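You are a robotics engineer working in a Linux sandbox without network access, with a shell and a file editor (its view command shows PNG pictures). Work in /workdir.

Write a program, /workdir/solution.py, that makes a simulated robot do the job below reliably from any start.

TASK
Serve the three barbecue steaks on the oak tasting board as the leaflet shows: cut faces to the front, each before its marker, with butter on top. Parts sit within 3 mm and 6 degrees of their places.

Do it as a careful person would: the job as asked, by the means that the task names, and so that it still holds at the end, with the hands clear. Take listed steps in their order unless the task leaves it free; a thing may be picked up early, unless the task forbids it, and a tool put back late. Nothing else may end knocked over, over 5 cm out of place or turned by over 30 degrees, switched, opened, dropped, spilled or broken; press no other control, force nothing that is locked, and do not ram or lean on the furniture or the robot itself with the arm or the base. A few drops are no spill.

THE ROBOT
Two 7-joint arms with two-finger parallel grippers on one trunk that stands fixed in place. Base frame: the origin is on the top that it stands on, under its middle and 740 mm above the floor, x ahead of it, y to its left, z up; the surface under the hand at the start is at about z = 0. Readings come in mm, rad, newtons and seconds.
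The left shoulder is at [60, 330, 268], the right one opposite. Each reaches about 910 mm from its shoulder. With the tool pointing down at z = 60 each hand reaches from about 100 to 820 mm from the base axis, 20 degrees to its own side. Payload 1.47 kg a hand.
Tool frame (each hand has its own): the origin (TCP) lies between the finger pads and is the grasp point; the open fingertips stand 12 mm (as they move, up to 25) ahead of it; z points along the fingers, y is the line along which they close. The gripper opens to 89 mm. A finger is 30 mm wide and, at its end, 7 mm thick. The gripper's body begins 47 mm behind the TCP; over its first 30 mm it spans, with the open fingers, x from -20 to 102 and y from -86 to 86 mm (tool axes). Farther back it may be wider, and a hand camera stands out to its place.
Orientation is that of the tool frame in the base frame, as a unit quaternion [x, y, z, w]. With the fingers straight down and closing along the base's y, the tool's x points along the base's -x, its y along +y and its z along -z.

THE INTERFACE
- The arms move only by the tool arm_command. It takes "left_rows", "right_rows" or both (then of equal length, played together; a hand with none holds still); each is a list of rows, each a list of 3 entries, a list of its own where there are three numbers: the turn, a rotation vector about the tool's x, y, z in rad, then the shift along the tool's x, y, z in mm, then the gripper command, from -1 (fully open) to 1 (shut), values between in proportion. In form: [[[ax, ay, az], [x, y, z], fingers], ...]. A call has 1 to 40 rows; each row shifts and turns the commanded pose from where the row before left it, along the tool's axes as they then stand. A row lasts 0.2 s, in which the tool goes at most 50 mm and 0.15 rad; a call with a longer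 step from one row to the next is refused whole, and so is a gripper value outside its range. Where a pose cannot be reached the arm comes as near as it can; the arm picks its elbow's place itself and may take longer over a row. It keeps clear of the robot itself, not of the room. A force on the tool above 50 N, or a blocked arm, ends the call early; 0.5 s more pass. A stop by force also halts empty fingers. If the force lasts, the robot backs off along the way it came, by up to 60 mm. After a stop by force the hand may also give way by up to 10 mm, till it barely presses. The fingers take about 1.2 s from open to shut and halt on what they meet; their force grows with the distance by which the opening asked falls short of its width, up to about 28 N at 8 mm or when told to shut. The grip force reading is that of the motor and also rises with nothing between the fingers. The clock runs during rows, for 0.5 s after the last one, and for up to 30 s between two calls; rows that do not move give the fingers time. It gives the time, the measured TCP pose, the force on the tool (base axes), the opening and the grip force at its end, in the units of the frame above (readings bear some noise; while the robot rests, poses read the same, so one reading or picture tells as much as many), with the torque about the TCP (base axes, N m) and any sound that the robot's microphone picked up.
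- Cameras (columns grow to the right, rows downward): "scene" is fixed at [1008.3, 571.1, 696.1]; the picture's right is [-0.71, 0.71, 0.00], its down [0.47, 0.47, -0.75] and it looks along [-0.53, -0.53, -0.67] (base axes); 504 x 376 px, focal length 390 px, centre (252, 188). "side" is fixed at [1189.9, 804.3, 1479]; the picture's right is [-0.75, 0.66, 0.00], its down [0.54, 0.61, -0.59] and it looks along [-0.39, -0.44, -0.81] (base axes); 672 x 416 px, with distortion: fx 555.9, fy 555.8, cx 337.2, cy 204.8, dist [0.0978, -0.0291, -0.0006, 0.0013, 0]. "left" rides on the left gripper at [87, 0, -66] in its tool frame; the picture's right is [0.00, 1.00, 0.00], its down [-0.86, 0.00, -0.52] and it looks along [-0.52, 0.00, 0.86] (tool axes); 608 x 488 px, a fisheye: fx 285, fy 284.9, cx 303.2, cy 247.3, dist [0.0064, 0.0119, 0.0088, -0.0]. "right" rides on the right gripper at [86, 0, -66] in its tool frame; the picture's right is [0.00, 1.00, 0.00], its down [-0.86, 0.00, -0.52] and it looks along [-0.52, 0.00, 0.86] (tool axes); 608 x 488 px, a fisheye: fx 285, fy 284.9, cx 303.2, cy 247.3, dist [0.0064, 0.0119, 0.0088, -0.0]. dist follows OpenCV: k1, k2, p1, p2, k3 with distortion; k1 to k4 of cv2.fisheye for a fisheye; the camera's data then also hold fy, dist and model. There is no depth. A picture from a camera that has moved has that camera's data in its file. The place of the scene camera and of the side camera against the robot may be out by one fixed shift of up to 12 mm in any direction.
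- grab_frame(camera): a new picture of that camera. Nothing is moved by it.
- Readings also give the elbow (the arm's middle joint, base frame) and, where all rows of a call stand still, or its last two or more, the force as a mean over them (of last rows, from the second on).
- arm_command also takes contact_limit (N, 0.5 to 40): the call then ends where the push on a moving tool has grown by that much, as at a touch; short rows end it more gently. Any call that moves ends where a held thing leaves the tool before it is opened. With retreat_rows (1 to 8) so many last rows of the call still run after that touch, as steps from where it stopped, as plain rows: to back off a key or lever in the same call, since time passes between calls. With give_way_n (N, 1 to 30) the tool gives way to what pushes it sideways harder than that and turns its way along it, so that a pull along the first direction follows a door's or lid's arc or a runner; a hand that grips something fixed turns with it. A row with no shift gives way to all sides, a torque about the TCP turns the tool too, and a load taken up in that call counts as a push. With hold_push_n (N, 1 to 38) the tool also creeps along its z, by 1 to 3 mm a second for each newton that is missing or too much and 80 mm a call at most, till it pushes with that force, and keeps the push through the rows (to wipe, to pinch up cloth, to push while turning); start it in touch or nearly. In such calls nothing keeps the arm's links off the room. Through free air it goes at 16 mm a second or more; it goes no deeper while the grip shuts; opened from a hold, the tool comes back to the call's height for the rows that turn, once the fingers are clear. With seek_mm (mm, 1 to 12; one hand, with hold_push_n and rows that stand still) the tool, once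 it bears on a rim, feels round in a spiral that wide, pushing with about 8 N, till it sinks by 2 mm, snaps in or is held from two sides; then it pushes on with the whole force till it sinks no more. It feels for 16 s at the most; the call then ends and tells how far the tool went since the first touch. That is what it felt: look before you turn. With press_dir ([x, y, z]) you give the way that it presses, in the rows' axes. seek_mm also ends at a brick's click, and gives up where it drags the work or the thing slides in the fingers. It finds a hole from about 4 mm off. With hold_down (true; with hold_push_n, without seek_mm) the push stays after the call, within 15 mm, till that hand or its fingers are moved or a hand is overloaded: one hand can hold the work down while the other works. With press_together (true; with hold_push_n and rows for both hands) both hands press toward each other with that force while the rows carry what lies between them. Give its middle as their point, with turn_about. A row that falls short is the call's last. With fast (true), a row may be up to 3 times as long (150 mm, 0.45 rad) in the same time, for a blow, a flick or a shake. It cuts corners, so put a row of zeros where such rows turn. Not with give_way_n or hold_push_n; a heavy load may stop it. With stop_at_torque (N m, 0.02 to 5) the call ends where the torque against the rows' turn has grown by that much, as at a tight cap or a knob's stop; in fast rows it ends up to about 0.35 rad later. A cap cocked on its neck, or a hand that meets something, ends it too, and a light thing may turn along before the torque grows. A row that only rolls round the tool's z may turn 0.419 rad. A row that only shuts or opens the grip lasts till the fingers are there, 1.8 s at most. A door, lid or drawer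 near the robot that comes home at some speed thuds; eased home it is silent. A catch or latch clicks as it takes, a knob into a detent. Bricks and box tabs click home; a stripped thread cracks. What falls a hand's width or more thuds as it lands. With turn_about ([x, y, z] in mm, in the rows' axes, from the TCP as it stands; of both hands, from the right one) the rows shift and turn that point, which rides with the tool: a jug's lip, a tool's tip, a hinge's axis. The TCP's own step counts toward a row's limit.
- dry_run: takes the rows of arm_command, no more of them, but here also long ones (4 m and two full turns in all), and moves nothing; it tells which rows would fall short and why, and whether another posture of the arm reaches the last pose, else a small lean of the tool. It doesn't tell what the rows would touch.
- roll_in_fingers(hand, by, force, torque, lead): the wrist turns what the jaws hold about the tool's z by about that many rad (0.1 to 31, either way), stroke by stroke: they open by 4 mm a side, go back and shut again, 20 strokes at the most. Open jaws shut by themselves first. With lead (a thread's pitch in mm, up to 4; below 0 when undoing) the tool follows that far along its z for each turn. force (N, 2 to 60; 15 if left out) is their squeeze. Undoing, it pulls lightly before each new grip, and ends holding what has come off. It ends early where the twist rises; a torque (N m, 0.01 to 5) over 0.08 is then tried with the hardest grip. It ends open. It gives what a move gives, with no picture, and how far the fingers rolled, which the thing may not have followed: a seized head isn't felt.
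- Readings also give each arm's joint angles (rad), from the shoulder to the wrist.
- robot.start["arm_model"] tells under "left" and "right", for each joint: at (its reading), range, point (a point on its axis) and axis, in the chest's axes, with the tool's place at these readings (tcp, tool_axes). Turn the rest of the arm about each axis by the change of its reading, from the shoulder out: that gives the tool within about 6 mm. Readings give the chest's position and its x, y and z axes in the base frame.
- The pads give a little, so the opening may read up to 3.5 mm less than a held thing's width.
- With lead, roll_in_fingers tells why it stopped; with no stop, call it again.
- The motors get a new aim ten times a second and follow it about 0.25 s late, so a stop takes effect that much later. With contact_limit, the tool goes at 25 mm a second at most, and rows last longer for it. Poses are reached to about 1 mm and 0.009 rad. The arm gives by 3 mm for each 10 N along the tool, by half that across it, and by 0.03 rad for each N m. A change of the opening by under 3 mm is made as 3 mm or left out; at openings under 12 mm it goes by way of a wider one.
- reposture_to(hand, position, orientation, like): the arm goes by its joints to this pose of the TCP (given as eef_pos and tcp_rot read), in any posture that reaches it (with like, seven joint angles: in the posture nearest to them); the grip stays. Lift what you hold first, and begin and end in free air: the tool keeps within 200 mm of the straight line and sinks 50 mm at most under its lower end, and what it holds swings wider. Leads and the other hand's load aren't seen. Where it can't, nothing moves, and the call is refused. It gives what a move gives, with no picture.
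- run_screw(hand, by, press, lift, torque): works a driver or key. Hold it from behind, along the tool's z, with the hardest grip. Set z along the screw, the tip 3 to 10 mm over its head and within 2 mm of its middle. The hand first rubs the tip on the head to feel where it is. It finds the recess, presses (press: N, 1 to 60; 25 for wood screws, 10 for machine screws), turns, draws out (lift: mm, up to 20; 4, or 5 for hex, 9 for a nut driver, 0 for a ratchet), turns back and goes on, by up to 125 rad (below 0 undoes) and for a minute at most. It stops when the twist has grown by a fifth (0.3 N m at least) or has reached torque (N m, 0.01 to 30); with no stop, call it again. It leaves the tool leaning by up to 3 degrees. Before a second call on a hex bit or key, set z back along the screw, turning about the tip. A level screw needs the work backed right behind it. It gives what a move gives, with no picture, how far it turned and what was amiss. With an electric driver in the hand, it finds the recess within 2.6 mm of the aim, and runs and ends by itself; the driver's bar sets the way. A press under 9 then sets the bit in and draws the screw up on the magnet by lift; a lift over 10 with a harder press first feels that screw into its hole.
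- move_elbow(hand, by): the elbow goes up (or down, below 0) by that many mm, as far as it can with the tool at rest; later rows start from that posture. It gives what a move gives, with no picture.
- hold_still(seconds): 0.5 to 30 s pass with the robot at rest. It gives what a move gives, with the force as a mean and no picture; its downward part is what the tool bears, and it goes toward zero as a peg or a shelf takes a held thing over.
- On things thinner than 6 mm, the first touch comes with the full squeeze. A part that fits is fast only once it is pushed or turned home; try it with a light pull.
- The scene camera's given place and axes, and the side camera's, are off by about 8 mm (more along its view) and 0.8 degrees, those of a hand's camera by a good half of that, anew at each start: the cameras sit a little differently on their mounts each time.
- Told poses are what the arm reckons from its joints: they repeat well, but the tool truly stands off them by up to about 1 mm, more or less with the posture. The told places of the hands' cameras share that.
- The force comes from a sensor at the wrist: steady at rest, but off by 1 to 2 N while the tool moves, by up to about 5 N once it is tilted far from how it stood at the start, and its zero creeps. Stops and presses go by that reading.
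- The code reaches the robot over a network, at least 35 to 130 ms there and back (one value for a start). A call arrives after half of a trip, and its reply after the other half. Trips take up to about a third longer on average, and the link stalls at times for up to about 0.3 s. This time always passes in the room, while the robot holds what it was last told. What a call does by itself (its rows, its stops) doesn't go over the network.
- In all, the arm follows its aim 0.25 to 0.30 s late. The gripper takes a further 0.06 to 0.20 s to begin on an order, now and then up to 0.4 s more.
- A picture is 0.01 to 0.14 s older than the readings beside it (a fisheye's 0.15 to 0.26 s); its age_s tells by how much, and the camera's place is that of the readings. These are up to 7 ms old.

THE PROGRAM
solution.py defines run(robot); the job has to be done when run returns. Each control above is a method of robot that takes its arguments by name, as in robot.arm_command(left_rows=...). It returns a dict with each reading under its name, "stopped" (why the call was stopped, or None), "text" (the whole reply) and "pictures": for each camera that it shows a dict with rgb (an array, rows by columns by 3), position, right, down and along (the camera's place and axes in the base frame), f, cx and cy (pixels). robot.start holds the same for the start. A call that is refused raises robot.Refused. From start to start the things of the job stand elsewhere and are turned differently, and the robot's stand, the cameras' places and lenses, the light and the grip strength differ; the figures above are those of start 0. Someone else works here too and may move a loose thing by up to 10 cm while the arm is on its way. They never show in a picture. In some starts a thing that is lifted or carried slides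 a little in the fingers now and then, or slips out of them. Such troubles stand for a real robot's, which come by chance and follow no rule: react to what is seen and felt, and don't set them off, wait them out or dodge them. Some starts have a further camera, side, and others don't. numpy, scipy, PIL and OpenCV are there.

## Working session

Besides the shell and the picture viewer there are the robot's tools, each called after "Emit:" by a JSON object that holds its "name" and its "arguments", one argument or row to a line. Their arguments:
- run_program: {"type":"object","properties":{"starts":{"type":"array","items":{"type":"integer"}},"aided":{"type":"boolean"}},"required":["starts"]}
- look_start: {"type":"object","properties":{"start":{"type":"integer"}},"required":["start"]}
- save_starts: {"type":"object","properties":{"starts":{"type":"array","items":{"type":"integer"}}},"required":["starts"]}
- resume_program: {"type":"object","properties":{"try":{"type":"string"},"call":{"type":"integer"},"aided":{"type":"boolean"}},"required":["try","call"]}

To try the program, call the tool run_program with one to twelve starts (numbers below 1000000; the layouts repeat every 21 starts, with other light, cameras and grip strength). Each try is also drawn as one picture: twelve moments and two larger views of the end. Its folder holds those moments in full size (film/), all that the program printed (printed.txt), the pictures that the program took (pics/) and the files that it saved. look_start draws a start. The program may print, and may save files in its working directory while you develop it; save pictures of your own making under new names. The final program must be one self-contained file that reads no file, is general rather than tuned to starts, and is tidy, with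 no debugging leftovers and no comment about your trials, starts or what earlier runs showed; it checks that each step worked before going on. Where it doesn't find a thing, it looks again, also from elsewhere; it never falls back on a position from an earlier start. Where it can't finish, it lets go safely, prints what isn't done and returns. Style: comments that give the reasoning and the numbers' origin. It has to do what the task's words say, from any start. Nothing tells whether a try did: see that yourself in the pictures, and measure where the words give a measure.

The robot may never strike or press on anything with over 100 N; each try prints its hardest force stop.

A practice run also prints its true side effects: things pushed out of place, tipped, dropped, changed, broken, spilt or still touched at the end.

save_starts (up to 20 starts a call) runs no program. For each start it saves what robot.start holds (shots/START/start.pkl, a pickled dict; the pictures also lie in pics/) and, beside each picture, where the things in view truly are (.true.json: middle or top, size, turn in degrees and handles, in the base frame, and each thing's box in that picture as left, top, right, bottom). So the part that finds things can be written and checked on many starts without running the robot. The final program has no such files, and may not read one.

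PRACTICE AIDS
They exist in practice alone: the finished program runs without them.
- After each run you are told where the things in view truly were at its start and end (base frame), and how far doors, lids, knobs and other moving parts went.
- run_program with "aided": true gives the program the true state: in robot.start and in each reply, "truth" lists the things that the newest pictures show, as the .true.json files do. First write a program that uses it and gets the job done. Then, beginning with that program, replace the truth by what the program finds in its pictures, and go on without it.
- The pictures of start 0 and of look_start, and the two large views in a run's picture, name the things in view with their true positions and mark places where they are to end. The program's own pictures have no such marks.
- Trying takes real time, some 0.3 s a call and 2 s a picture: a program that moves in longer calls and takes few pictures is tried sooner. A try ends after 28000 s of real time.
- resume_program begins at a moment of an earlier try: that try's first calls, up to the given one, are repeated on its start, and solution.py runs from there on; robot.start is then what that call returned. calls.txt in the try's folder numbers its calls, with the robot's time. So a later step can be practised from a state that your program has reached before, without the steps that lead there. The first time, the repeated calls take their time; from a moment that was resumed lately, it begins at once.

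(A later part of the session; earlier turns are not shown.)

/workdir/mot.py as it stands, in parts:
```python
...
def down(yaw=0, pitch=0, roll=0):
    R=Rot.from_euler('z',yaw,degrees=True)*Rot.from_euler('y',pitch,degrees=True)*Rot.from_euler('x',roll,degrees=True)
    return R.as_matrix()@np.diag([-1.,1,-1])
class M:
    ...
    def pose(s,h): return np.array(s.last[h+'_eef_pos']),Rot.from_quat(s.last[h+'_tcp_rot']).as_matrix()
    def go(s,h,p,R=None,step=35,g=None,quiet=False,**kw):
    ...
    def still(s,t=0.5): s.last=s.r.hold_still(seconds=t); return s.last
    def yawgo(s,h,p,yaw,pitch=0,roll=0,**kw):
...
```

View /workdir/v/p1.png

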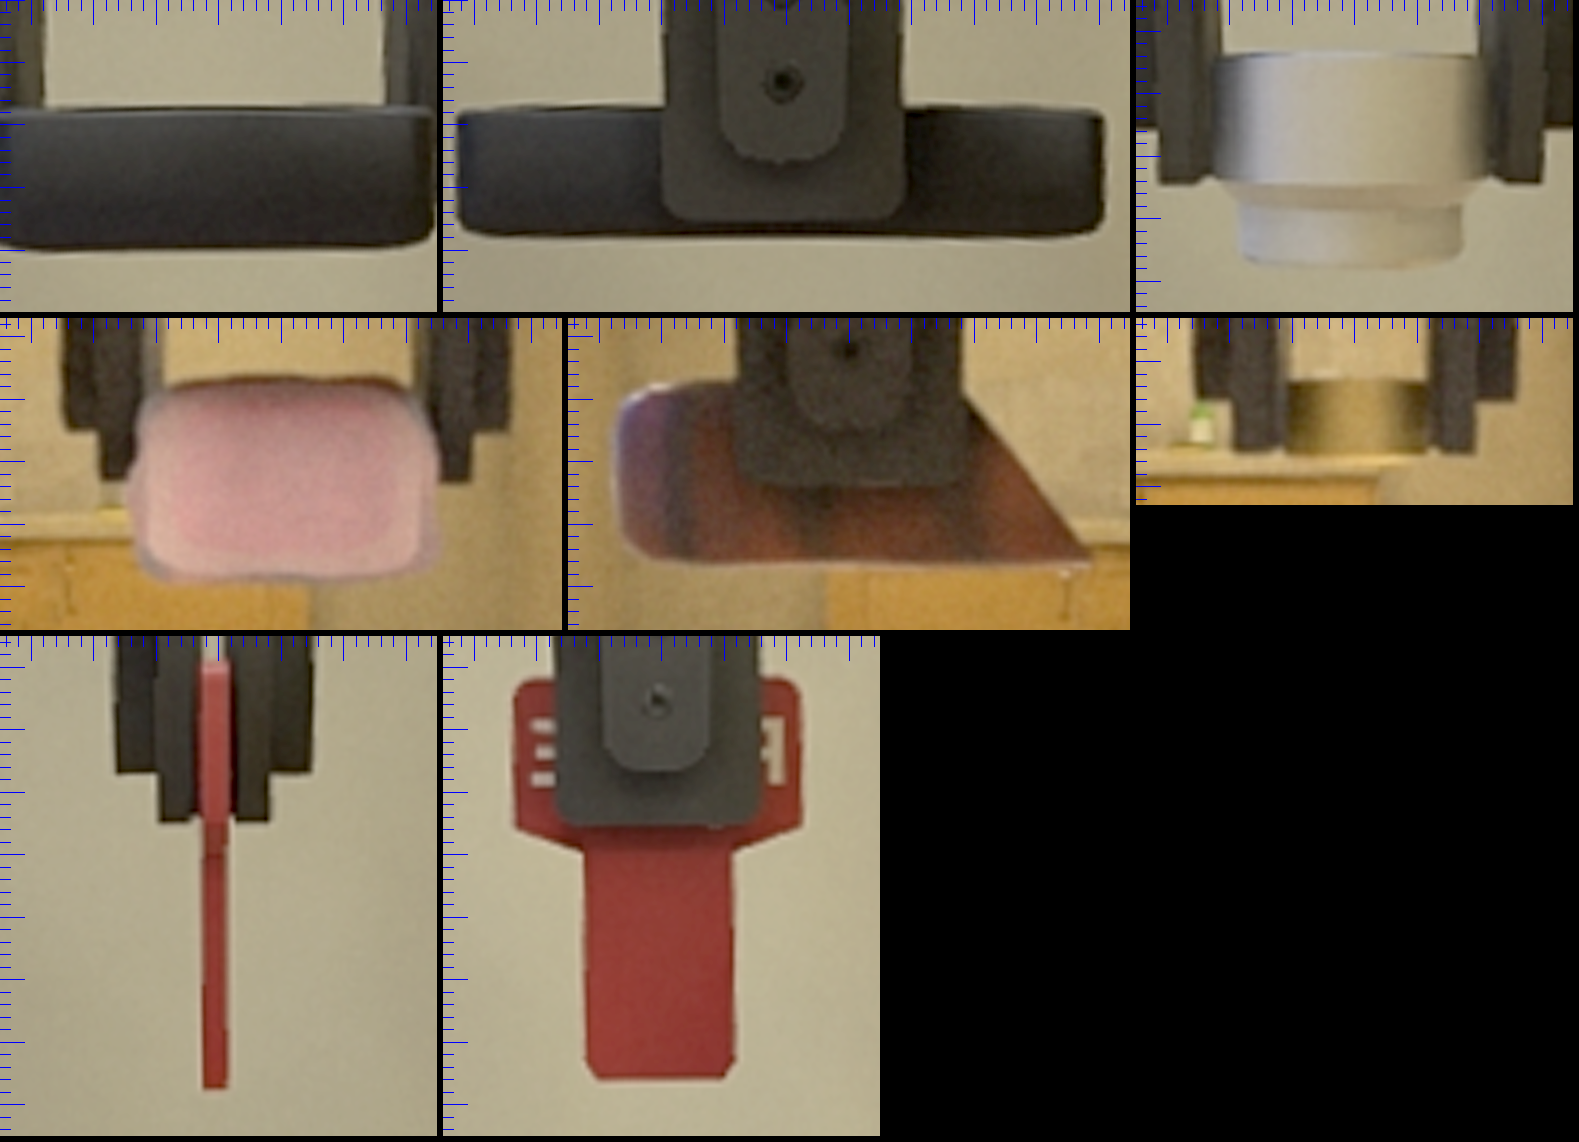

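View /workdir/v/p2.png

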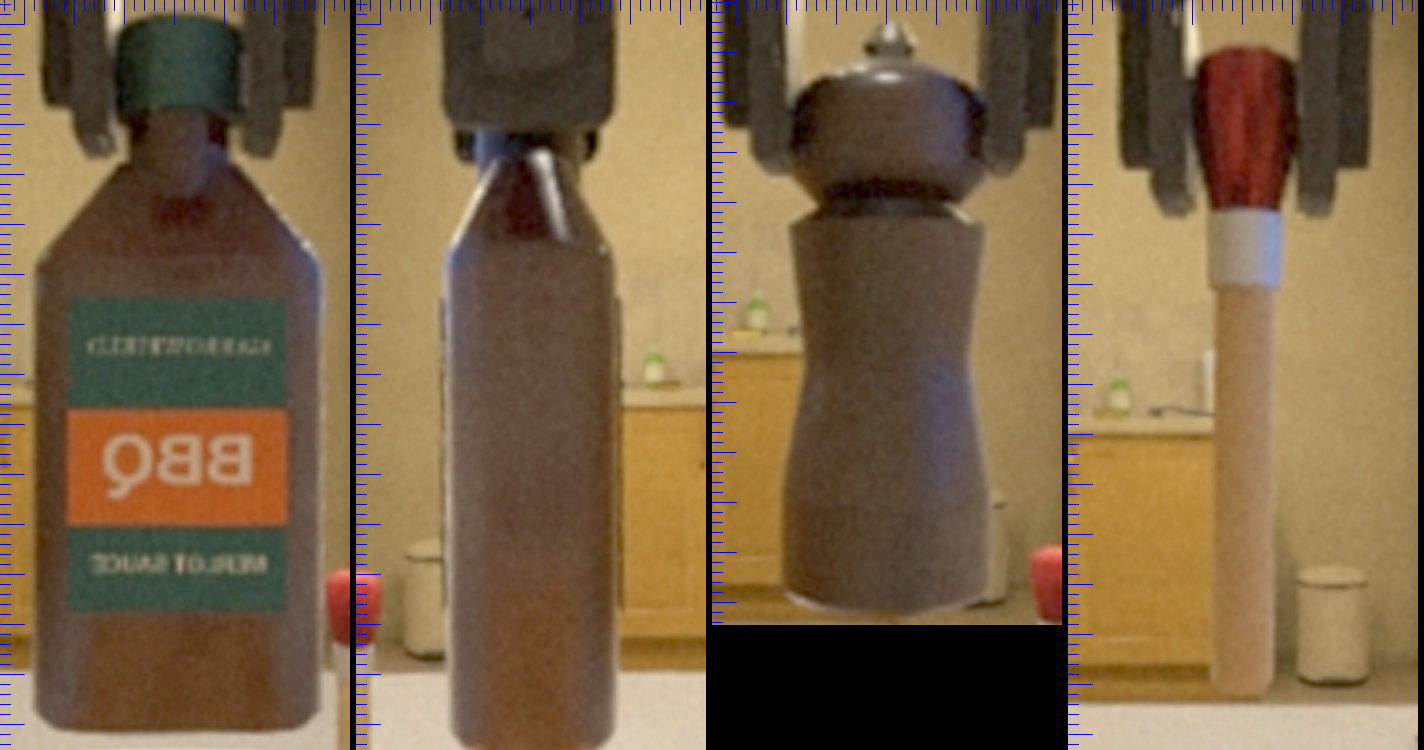

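View /workdir/v/p3.png

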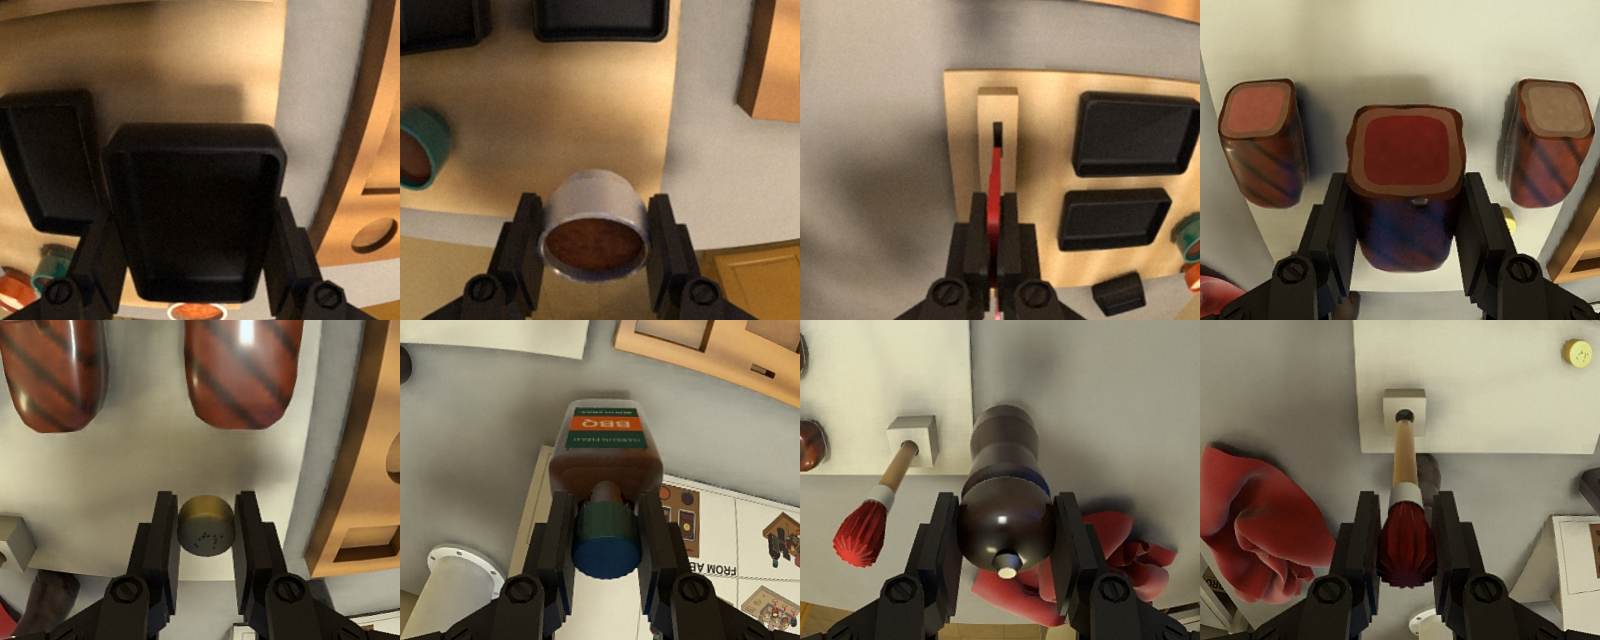

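```bash
cd /workdir
cat > e4.py <<'EOF'
def run(robot):
    m=M(robot)
    log=open('log.txt','w'); sys.stdout=log
    np.set_printoptions(precision=2,suppress=True)
    r=robot.dry_run(right_rows=[[[0,0,0],[-100,0,0],-1],[[0,0,-1.5],[0,0,0],-1]]); print(r)
    r=robot.dry_run(right_rows=[[[0,0,0],[-500,0,0],-1]]); print(r)
    r=robot.dry_run(right_rows=[[[0,0,1.5],[0,0,0],-1]]); print(r)
    m.yawgo('left',[400,450,300],90)
    for P,yaw in (([520,-100,120],-180),([450,40,120],-90),([620,-20,120],-30)):
        m.yawgo('right',np.array(P)+[0,0,30],yaw,quiet=True); P=np.array(P,float); R=down(yaw)
        def e(t):
            m.still(); p,Q=m.pose('right'); print(t,p-P,np.degrees(Rot.from_matrix(Q@R.T).as_rotvec()))
        m.go('right',P,R,step=5,quiet=True); e('down')
        for i in range(3): m.go('right',P,R,quiet=True); e('fix')
        for i in range(3):
            P[2]-=3; m.last=robot.arm_command(right_rows=[[[0,0,0],[0,0,1],-1]]*3); e('rel')
        for d in (.3,.3,.3,-.3,-.3,-.3):
            P+=R@[d,0,0]; m.last=robot.arm_command(right_rows=[[[0,0,0],[d,0,0],-1]]); e('x%.1f'%d)
    t=m.last['time_s']
    r=robot.reposture_to(hand='right',position=[400,-400,300],orientation=list(Rot.from_matrix(down(180)).as_quat()),like=[0,-.3,0,2.2,0,1.2,0]); print(r['text'],r['time_s']-t)
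    log.close(); sys.stdout=sys.__stdout__
EOF
cat mot.py e4.py > solution.py
```

```text
(no output)
```

Emit:
{"name": "run_program", "arguments": {
  "starts": [21]
}}

```text
start 21: the program ran to its end; ended at 98 s after 87 calls; force stops 0; side effects: none; picture: runs/007_start21/film.png
truly, at the start (base frame, mm): oak tasting board middle [495.0, 10.0, 11.0], turned 88.0 degrees; cast iron dish middle [565.0, -464.0, 15.0], turned 27.0 degrees; rare steak middle [550.0, 320.0, 24.0], turned 90.0 degrees; herb butter round middle [661.0, 227.0, 16.0], turned 126.0 degrees; rare marker middle [415.0, -240.0, 43.0], turned 90.0 degrees; barbecue sauce dip middle [610.0, -346.0, 25.0], turned -172.0 degrees; cast iron dish middle [512.0, -320.0, 18.0], turned 90.0 degrees; medium steak middle [550.0, 400.0, 24.0], turned 90.0 degrees; herb butter round middle [483.0, 254.0, 16.0], turned 158.0 degrees; medium marker middle [415.0, -400.0, 43.0], turned 90.0 degrees; chili flakes dip middle [625.0, -240.0, 25.0], turned 90.0 degrees; cast iron dish middle [512.0, -240.0, 18.0], turned 90.0 degrees; well done steak middle [550.0, 240.0, 24.0], turned 90.0 degrees; herb butter round middle [690.0, 384.0, 11.0], turned -109.0 degrees; well done marker middle [415.0, -320.0, 43.0], turned 90.0 degrees; horseradish dip middle [658.0, -419.0, 25.0], turned 63.0 degrees
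truly, at the end (base frame, mm): oak tasting board middle [495.0, 10.0, 11.0], turned 88.0 degrees; cast iron dish middle [565.0, -464.0, 15.0], turned 27.0 degrees; rare steak middle [550.0, 320.0, 24.0], turned 90.0 degrees; herb butter round middle [661.0, 227.0, 16.0], turned 126.0 degrees; rare marker middle [415.0, -240.0, 43.0], turned 90.0 degrees; barbecue sauce dip middle [610.0, -346.0, 25.0], turned -172.0 degrees; cast iron dish middle [512.0, -320.0, 18.0], turned 90.0 degrees; medium steak middle [550.0, 400.0, 24.0], turned 90.0 degrees; herb butter round middle [483.0, 254.0, 16.0], turned 158.0 degrees; medium marker middle [415.0, -400.0, 43.0], turned 90.0 degrees; chili flakes dip middle [625.0, -240.0, 25.0], turned 90.0 degrees; cast iron dish middle [512.0, -240.0, 18.0], turned 90.0 degrees; well done steak middle [550.0, 240.0, 24.0], turned 90.0 degrees; herb butter round middle [690.0, 384.0, 11.0], turned -109.0 degrees; well done marker middle [415.0, -320.0, 43.0], turned 90.0 degrees; horseradish dip middle [658.0, -419.0, 25.0], turned 63.0 degrees
```

```bash
cd /workdir; cat runs/007*/log.txt | grep -v -E '^(left_|chest|right_(mom|open|fing|wri))' | cut -c1-700
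```

```text
{'stopped': None, 'text': 'right hand would fall short: row 2 (row 2: joint 7 at its end (1 is at the shoulder); short by 1.0 mm and 0.401 rad; another posture of the arm reaches the last pose)', 'right hand would fall short': 'row 2 (row 2: joint 7 at its end (1 is at the shoulder); short by 1.0 mm and 0.401 rad; another posture of the arm reaches the last pose)', 'pictures': {}}
{'stopped': None, 'text': 'right hand would fall short: row 1 (row 1: the arm is stretched; short by 220.0 mm and 0.0 rad; no clear posture reaches the last pose from here)', 'right hand would fall short': 'row 1 (row 1: the arm is stretched; short by 220.0 mm and 0.0 rad; no clear posture reaches the last pose from here)', 'pictures': {}}
{'stopped': None, 'text': 'every row is in reach', 'every row is in reach': '', 'pictures': {}}
left go [400. 450. 300.] err [-0.7  0.4 -1. ] [-0.24  0.08  0.16] None [0.138, -0.442, -0.394, 2.227, -0.166, 1.332, -1.749] F [0.0, -0.1, 0.0] t 3.4
down [-0.4  0.   0.6] [ 0.11 -0.11 -0.11]
fix [ 0.3  0.4 -0.5] [ 0.11 -0.11 -0.11]
fix [-0.3  0.4  0.6] [-0.46  0.23  0.46]
fix [ 0.1 -0.6 -0.3] [ 0.23 -0.11 -0.  ]
rel [ 0.2 -0.5 -0.4] [ 0.23 -0.11 -0.  ]
rel [ 0.3 -0.3  0. ] [ 0.23 -0.11 -0.  ]
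rel [ 0.5 -0.3 -0.8] [ 0.23 -0.11 -0.  ]
x0.3 [ 0.2 -0.3 -0.9] [ 0.23 -0.11 -0.  ]
x0.3 [-0.1 -0.3 -0.9] [ 0.23 -0.11 -0.  ]
x0.3 [ 0.4  0.1 -0.7] [ 0.23 -0.11 -0.  ]
x-0.3 [ 0.7  0.1 -0.7] [ 0.23 -0.11 -0.  ]
x-0.3 [ 0.  -0.3 -0.7] [ 0.23 -0.11 -0.  ]
x-0.3 [ 0.3 -0.3 -0.7] [ 0.23 -0.11 -0.  ]
down [ 0.4 -0.5 -0.7] [-0.16 -0.16 -0.32]
fix [-0.2  0.3  0.3] [0.32 0.   0.16]
fix [-0.1 -0.1  0.1] [-0.08  0.24  0.16]
fix [-0.1  0.   0.2] [-0.08  0.24  0.16]
rel [ 0.4  0.  -0.1] [-0.08  0.24  0.16]
rel [ 0.4  0.4 -0.3] [-0.08  0.24  0.16]
rel [0.4 0.2 0. ] [-0.08  0.24  0.16]
x0.3 [ 0.4 -0.1  0. ] [-0.08  0.24  0.16]
x0.3 [ 0.4 -0.4  0. ] [-0.08  0.24  0.16]
x0.3 [0.1 0.2 0.1] [-0.08  0.24  0.16]
x-0.3 [0.1 0.5 0.1] [-0.08  0.24  0.16]
x-0.3 [ 0.1 -0.1  0. ] [-0.08  0.24  0.16]
x-0.3 [0.1 0.2 0. ] [-0.08  0.24  0.16]
down [-0.3 -0.4  0. ] [ 0.08 -0.14 -0.02]
fix [ 0.6  0.1 -0.2] [ 0.08 -0.14 -0.02]
fix [-0.3 -0.5 -0.2] [ 0.08 -0.14 -0.02]
fix [ 0.3  0.9 -0.1] [-0.16  0.28 -0.02]
rel [-0.1  0.9 -0.1] [-0.16  0.28 -0.02]
rel [-0.2  1.   1. ] [-0.16  0.28 -0.02]
rel [0.  1.1 0.6] [-0.16  0.28 -0.02]
x0.3 [0.26 0.95 0.5 ] [-0.16  0.28 -0.02]
x0.3 [-0.18  0.2   0.4 ] [-0.16  0.28 -0.02]
x0.3 [0.08 0.05 0.4 ] [-0.16  0.28 -0.02]
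x-0.3 [-0.18  0.2   0.4 ] [-0.16  0.28 -0.02]
x-0.3 [-0.44  0.35  0.4 ] [-0.16  0.28 -0.02]
x-0.3 [0.3 0.3 0.5] [-0.16  0.28 -0.02]
time_s: 97.8
right_eef_pos: [399.8, -400.4, 300.0]
right_tcp_rot: [1.0, 0.0, -0.001, -0.001]
right_joint angles: [-0.056, -0.45, -0.12, 2.262, -0.052, 1.33, -0.154]
right_elbow: [-21.1, -332.0, 554.0]
```

```bash
cd /workdir && ls && cat devlib.py && cat mot.py
```

```text
cal1.py
cal2.py
devlib.py
e1.py
e2.py
e3.py
e4.py
kin.py
mot.py
pics
runs
s1.py
shots
solution.py
start0
v
import numpy as np, cv2, pickle, json, glob
from scipy.spatial.transform import Rotation as Rot
def rays(p, uv):
    uv=np.atleast_2d(np.asarray(uv,float))
    K=np.array([[p['f'],0,p['cx']],[0,p.get('fy',p['f']),p['cy']],[0,0,1]])
    if p.get('model')=='fisheye':
        x=(uv-K[:2,2])/[K[0,0],K[1,1]]; td=np.linalg.norm(x,axis=1); t=td.copy(); k=p['dist']
        for _ in range(12): t=td/(1+k[0]*t**2+k[1]*t**4+k[2]*t**6+k[3]*t**8)
        d=np.c_[x*(np.sin(t)/np.maximum(td,1e-9))[:,None],np.cos(t)]
    else:
        x=cv2.undistortPoints(uv[:,None],K,np.array(p.get('dist',np.zeros(5)),float))[:,0]
        d=np.c_[x,np.ones(len(x))]; d/=np.linalg.norm(d,axis=1)[:,None]
    return d@np.array([p['right'],p['down'],p['along']])
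def onz(p,uv,z):
    d=rays(p,uv); c=np.array(p['position']); return c+d*((z-c[2])/d[:,2])[:,None]
def proj(p,X):
    X=np.asarray(X,float); c=(X-p['position'])@np.array([p['right'],p['down'],p['along']]).T
    if p.get('model')=='fisheye':
        r=np.hypot(c[...,0],c[...,1]); t=np.arctan2(r,c[...,2]); k=p['dist']
        s=t*(1+k[0]*t**2+k[1]*t**4+k[2]*t**6+k[3]*t**8)/np.maximum(r,1e-9)
        x,y=c[...,0]*s,c[...,1]*s
    else:
        x,y=c[...,0]/c[...,2],c[...,1]/c[...,2]
        if 'dist' in p:
            k=p['dist']; r2=x*x+y*y; s=1+k[0]*r2+k[1]*r2**2+k[4]*r2**3
            x,y=x*s+2*k[2]*x*y+k[3]*(r2+2*x*x),y*s+k[2]*(r2+2*y*y)+2*k[3]*x*y
    return np.stack([p['f']*x+p['cx'],p.get('fy',p['f'])*y+p['cy']],-1)
def ortho(p,o,ex,ey,w,h,res):
    u,v=np.meshgrid((np.arange(int(w/res))+.5)*res-w/2,(np.arange(int(h/res))+.5)*res-h/2)
    X=np.array(o)+u[...,None]*np.array(ex)+v[...,None]*np.array(ey)
    m=proj(p,X).astype(np.float32)
    return cv2.remap(p['rgb'],m[...,0],m[...,1],cv2.INTER_CUBIC)
def start(s): return pickle.load(open(f'shots/{s}/start.pkl','rb'))
def truth(s):
    d={}
    for f in glob.glob(f'shots/{s}/pics/*.true.json'):
        for t in json.load(open(f))['things']: d[(t['name'],tuple(t['centre']))]=t
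    return list(d.values())
def save(n,rgb): cv2.imwrite(n,np.ascontiguousarray(rgb[...,::-1]) if rgb.ndim==3 else rgb)
def shots(run):
    return [pickle.load(open(f,'rb')) for f in sorted(glob.glob(f'runs/{run}*/shot*.pkl'))]
def grid(ims,cols):
    h=max(i.shape[0] for i in ims); w=max(i.shape[1] for i in ims)
    ims=[np.pad(i if i.ndim==3 else np.dstack([i]*3),((0,h-i.shape[0]),(0,w-i.shape[1]),(0,0))) for i in ims]
    while len(ims)%cols: ims.append(ims[0]*0)
    return np.vstack([np.hstack(ims[i:i+cols]) for i in range(0,len(ims),cols)])
def up(i,k): return cv2.resize(i,None,fx=k,fy=k,interpolation=cv2.INTER_CUBIC)
def tcp(p,h=None):
    M=np.eye(4);h=h or p['cam'];M[:3,:3]=Rot.from_quat(p['state'][h+'_tcp_rot']).as_matrix();M[:3,3]=p['state'][h+'_eef_pos'];return M
def cal0(S):
    m=pickle.load(open('v/mount0.pkl','rb'))
    for p in S:
        if p['cam'] in m:
            M=m[p['cam']][0]@tcp(p)@m[p['cam']][1];p['position']=M[:3,3];p['right'],p['down'],p['along']=M[:3,:3].T
    return S
def tri(ps,uvs):
    A=np.zeros((3,3));b=np.zeros(3)
    for p,uv in zip(ps,uvs):
        d=rays(p,uv)[0];P=np.eye(3)-np.outer(d,d);A+=P;b+=P@p['position']
    return np.linalg.solve(A,b)
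def ruled(im,w,h,res,step=10,x0=0,y0=0):
    im=im.copy()
    for x in range(-1000,1000,step):
        u=int(round((x-x0+w/2)/res-.5)); cv2.line(im,(u,0),(u,24 if x%(5*step)==0 else 10),(0,0,255))
    for y in range(-1000,1000,step):
        v=int(round((y-y0+h/2)/res-.5)); cv2.line(im,(0,v),(24 if y%(5*step)==0 else 10,v),(0,0,255))
    return im
import numpy as np, os, sys, time, pickle
from scipy.spatial.transform import Rotation as Rot
def down(yaw=0, pitch=0, roll=0):
    R=Rot.from_euler('z',yaw,degrees=True)*Rot.from_euler('y',pitch,degrees=True)*Rot.from_euler('x',roll,degrees=True)
    return R.as_matrix()@np.diag([-1.,1,-1])
class M:
    def __init__(s,robot): s.r=robot; s.last=robot.start; s.g={'left':-1,'right':-1}; s.n=0
    def pose(s,h): return np.array(s.last[h+'_eef_pos']),Rot.from_quat(s.last[h+'_tcp_rot']).as_matrix()
    def go(s,h,p,R=None,step=35,g=None,quiet=False,**kw):
        p0,R0=s.pose(h); p=np.array(p,float)
        if R is None: R=R0
        if g is not None: s.g[h]=g
        w=Rot.from_matrix(R0.T@R).as_rotvec()
        n=int(max(1,np.ceil(np.linalg.norm(p-p0)/step),np.ceil(np.linalg.norm(w)/0.13)))
        rows=[];Rc=R0
        for i in range(n):
            rows.append([list(w/n),list(Rc.T@(p-p0)/n),s.g[h]]); Rc=Rc@Rot.from_rotvec(w/n).as_matrix()
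        for i in range(0,n,40): s.last=s.r.arm_command(**{h+'_rows':rows[i:i+40]},**kw)
        p1,R1=s.pose(h)
        if not quiet: print(h,'go',p.round(1),'err',(p1-p).round(1),np.degrees(Rot.from_matrix(R1@R.T).as_rotvec()).round(2),s.last['stopped'],s.last[h+'_joint angles'],'F',s.last[h+'_wrist_force'],'t',s.last['time_s'])
        return s.last
    def grip(s,h,w,n=2):
        s.g[h]=float(np.clip(1-2*w/89,-1,1))
        s.last=s.r.arm_command(**{h+'_rows':[[[0,0,0],[0,0,0],s.g[h]]]*n})
        print(h,'grip',w,s.last[h+'_opening'],s.last[h+'_finger_force'],s.last[h+'_wrist_force'],s.last['time_s'])
    def shot(s,c,tag=''):
        r=s.r.grab_frame(camera=c); p=dict(r['pictures'][c]); p['state']={k:v for k,v in s.last.items() if k not in('pictures','text')}; p['cam']=c; p['tag']=tag
        pickle.dump(p,open(f'shot{s.n:03d}.pkl','wb')); s.n+=1
        return r
    def still(s,t=0.5): s.last=s.r.hold_still(seconds=t); return s.last
    def yawgo(s,h,p,yaw,pitch=0,roll=0,**kw):
        # turn the way the wrist allows
        p0,R0=s.pose(h); x=-R0[:,0]; y0=np.degrees(np.arctan2(x[1],x[0]))
        sg=1 if h=='left' else -1
        az=lambda q:np.degrees(np.arctan2(q[1]-330*sg,q[0]-60))
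        r0=(sg*(y0-az(p0)))%360; r1=(sg*(yaw-az(p)))%360
        n=int(np.ceil(abs(r1-r0)/120)) or 1
        for i in range(1,n):
            q=p0+(np.array(p)-p0)*i/n; q[2]=max(p0[2],p[2])
            s.go(h,q,down(az(q)+sg*(r0+(r1-r0)*i/n)),quiet=True)
        return s.go(h,p,down(yaw,pitch,roll),**kw)
    def view(s,h,at,yaw,z,ahead=25,tag='',pitch=0,via=None):
        # camera at height z, target 'ahead' degrees from the vertical
        R=down(yaw,pitch); f=np.array([np.cos(np.radians(yaw)),np.sin(np.radians(yaw)),0])
        c=np.array(at,float)-f*np.tan(np.radians(ahead))*(z-at[2]); c[2]=z
        p=c-R@np.array([86.5,0,-66])
        if via:
            p0,R0=s.pose(h); s.go(h,[p0[0],p0[1],max(via,p0[2])],quiet=True); s.yawgo(h,[p[0],p[1],max(via,p[2])],yaw,pitch,quiet=True)
        s.yawgo(h,p,yaw,pitch); s.still(); s.shot(h,tag)
```

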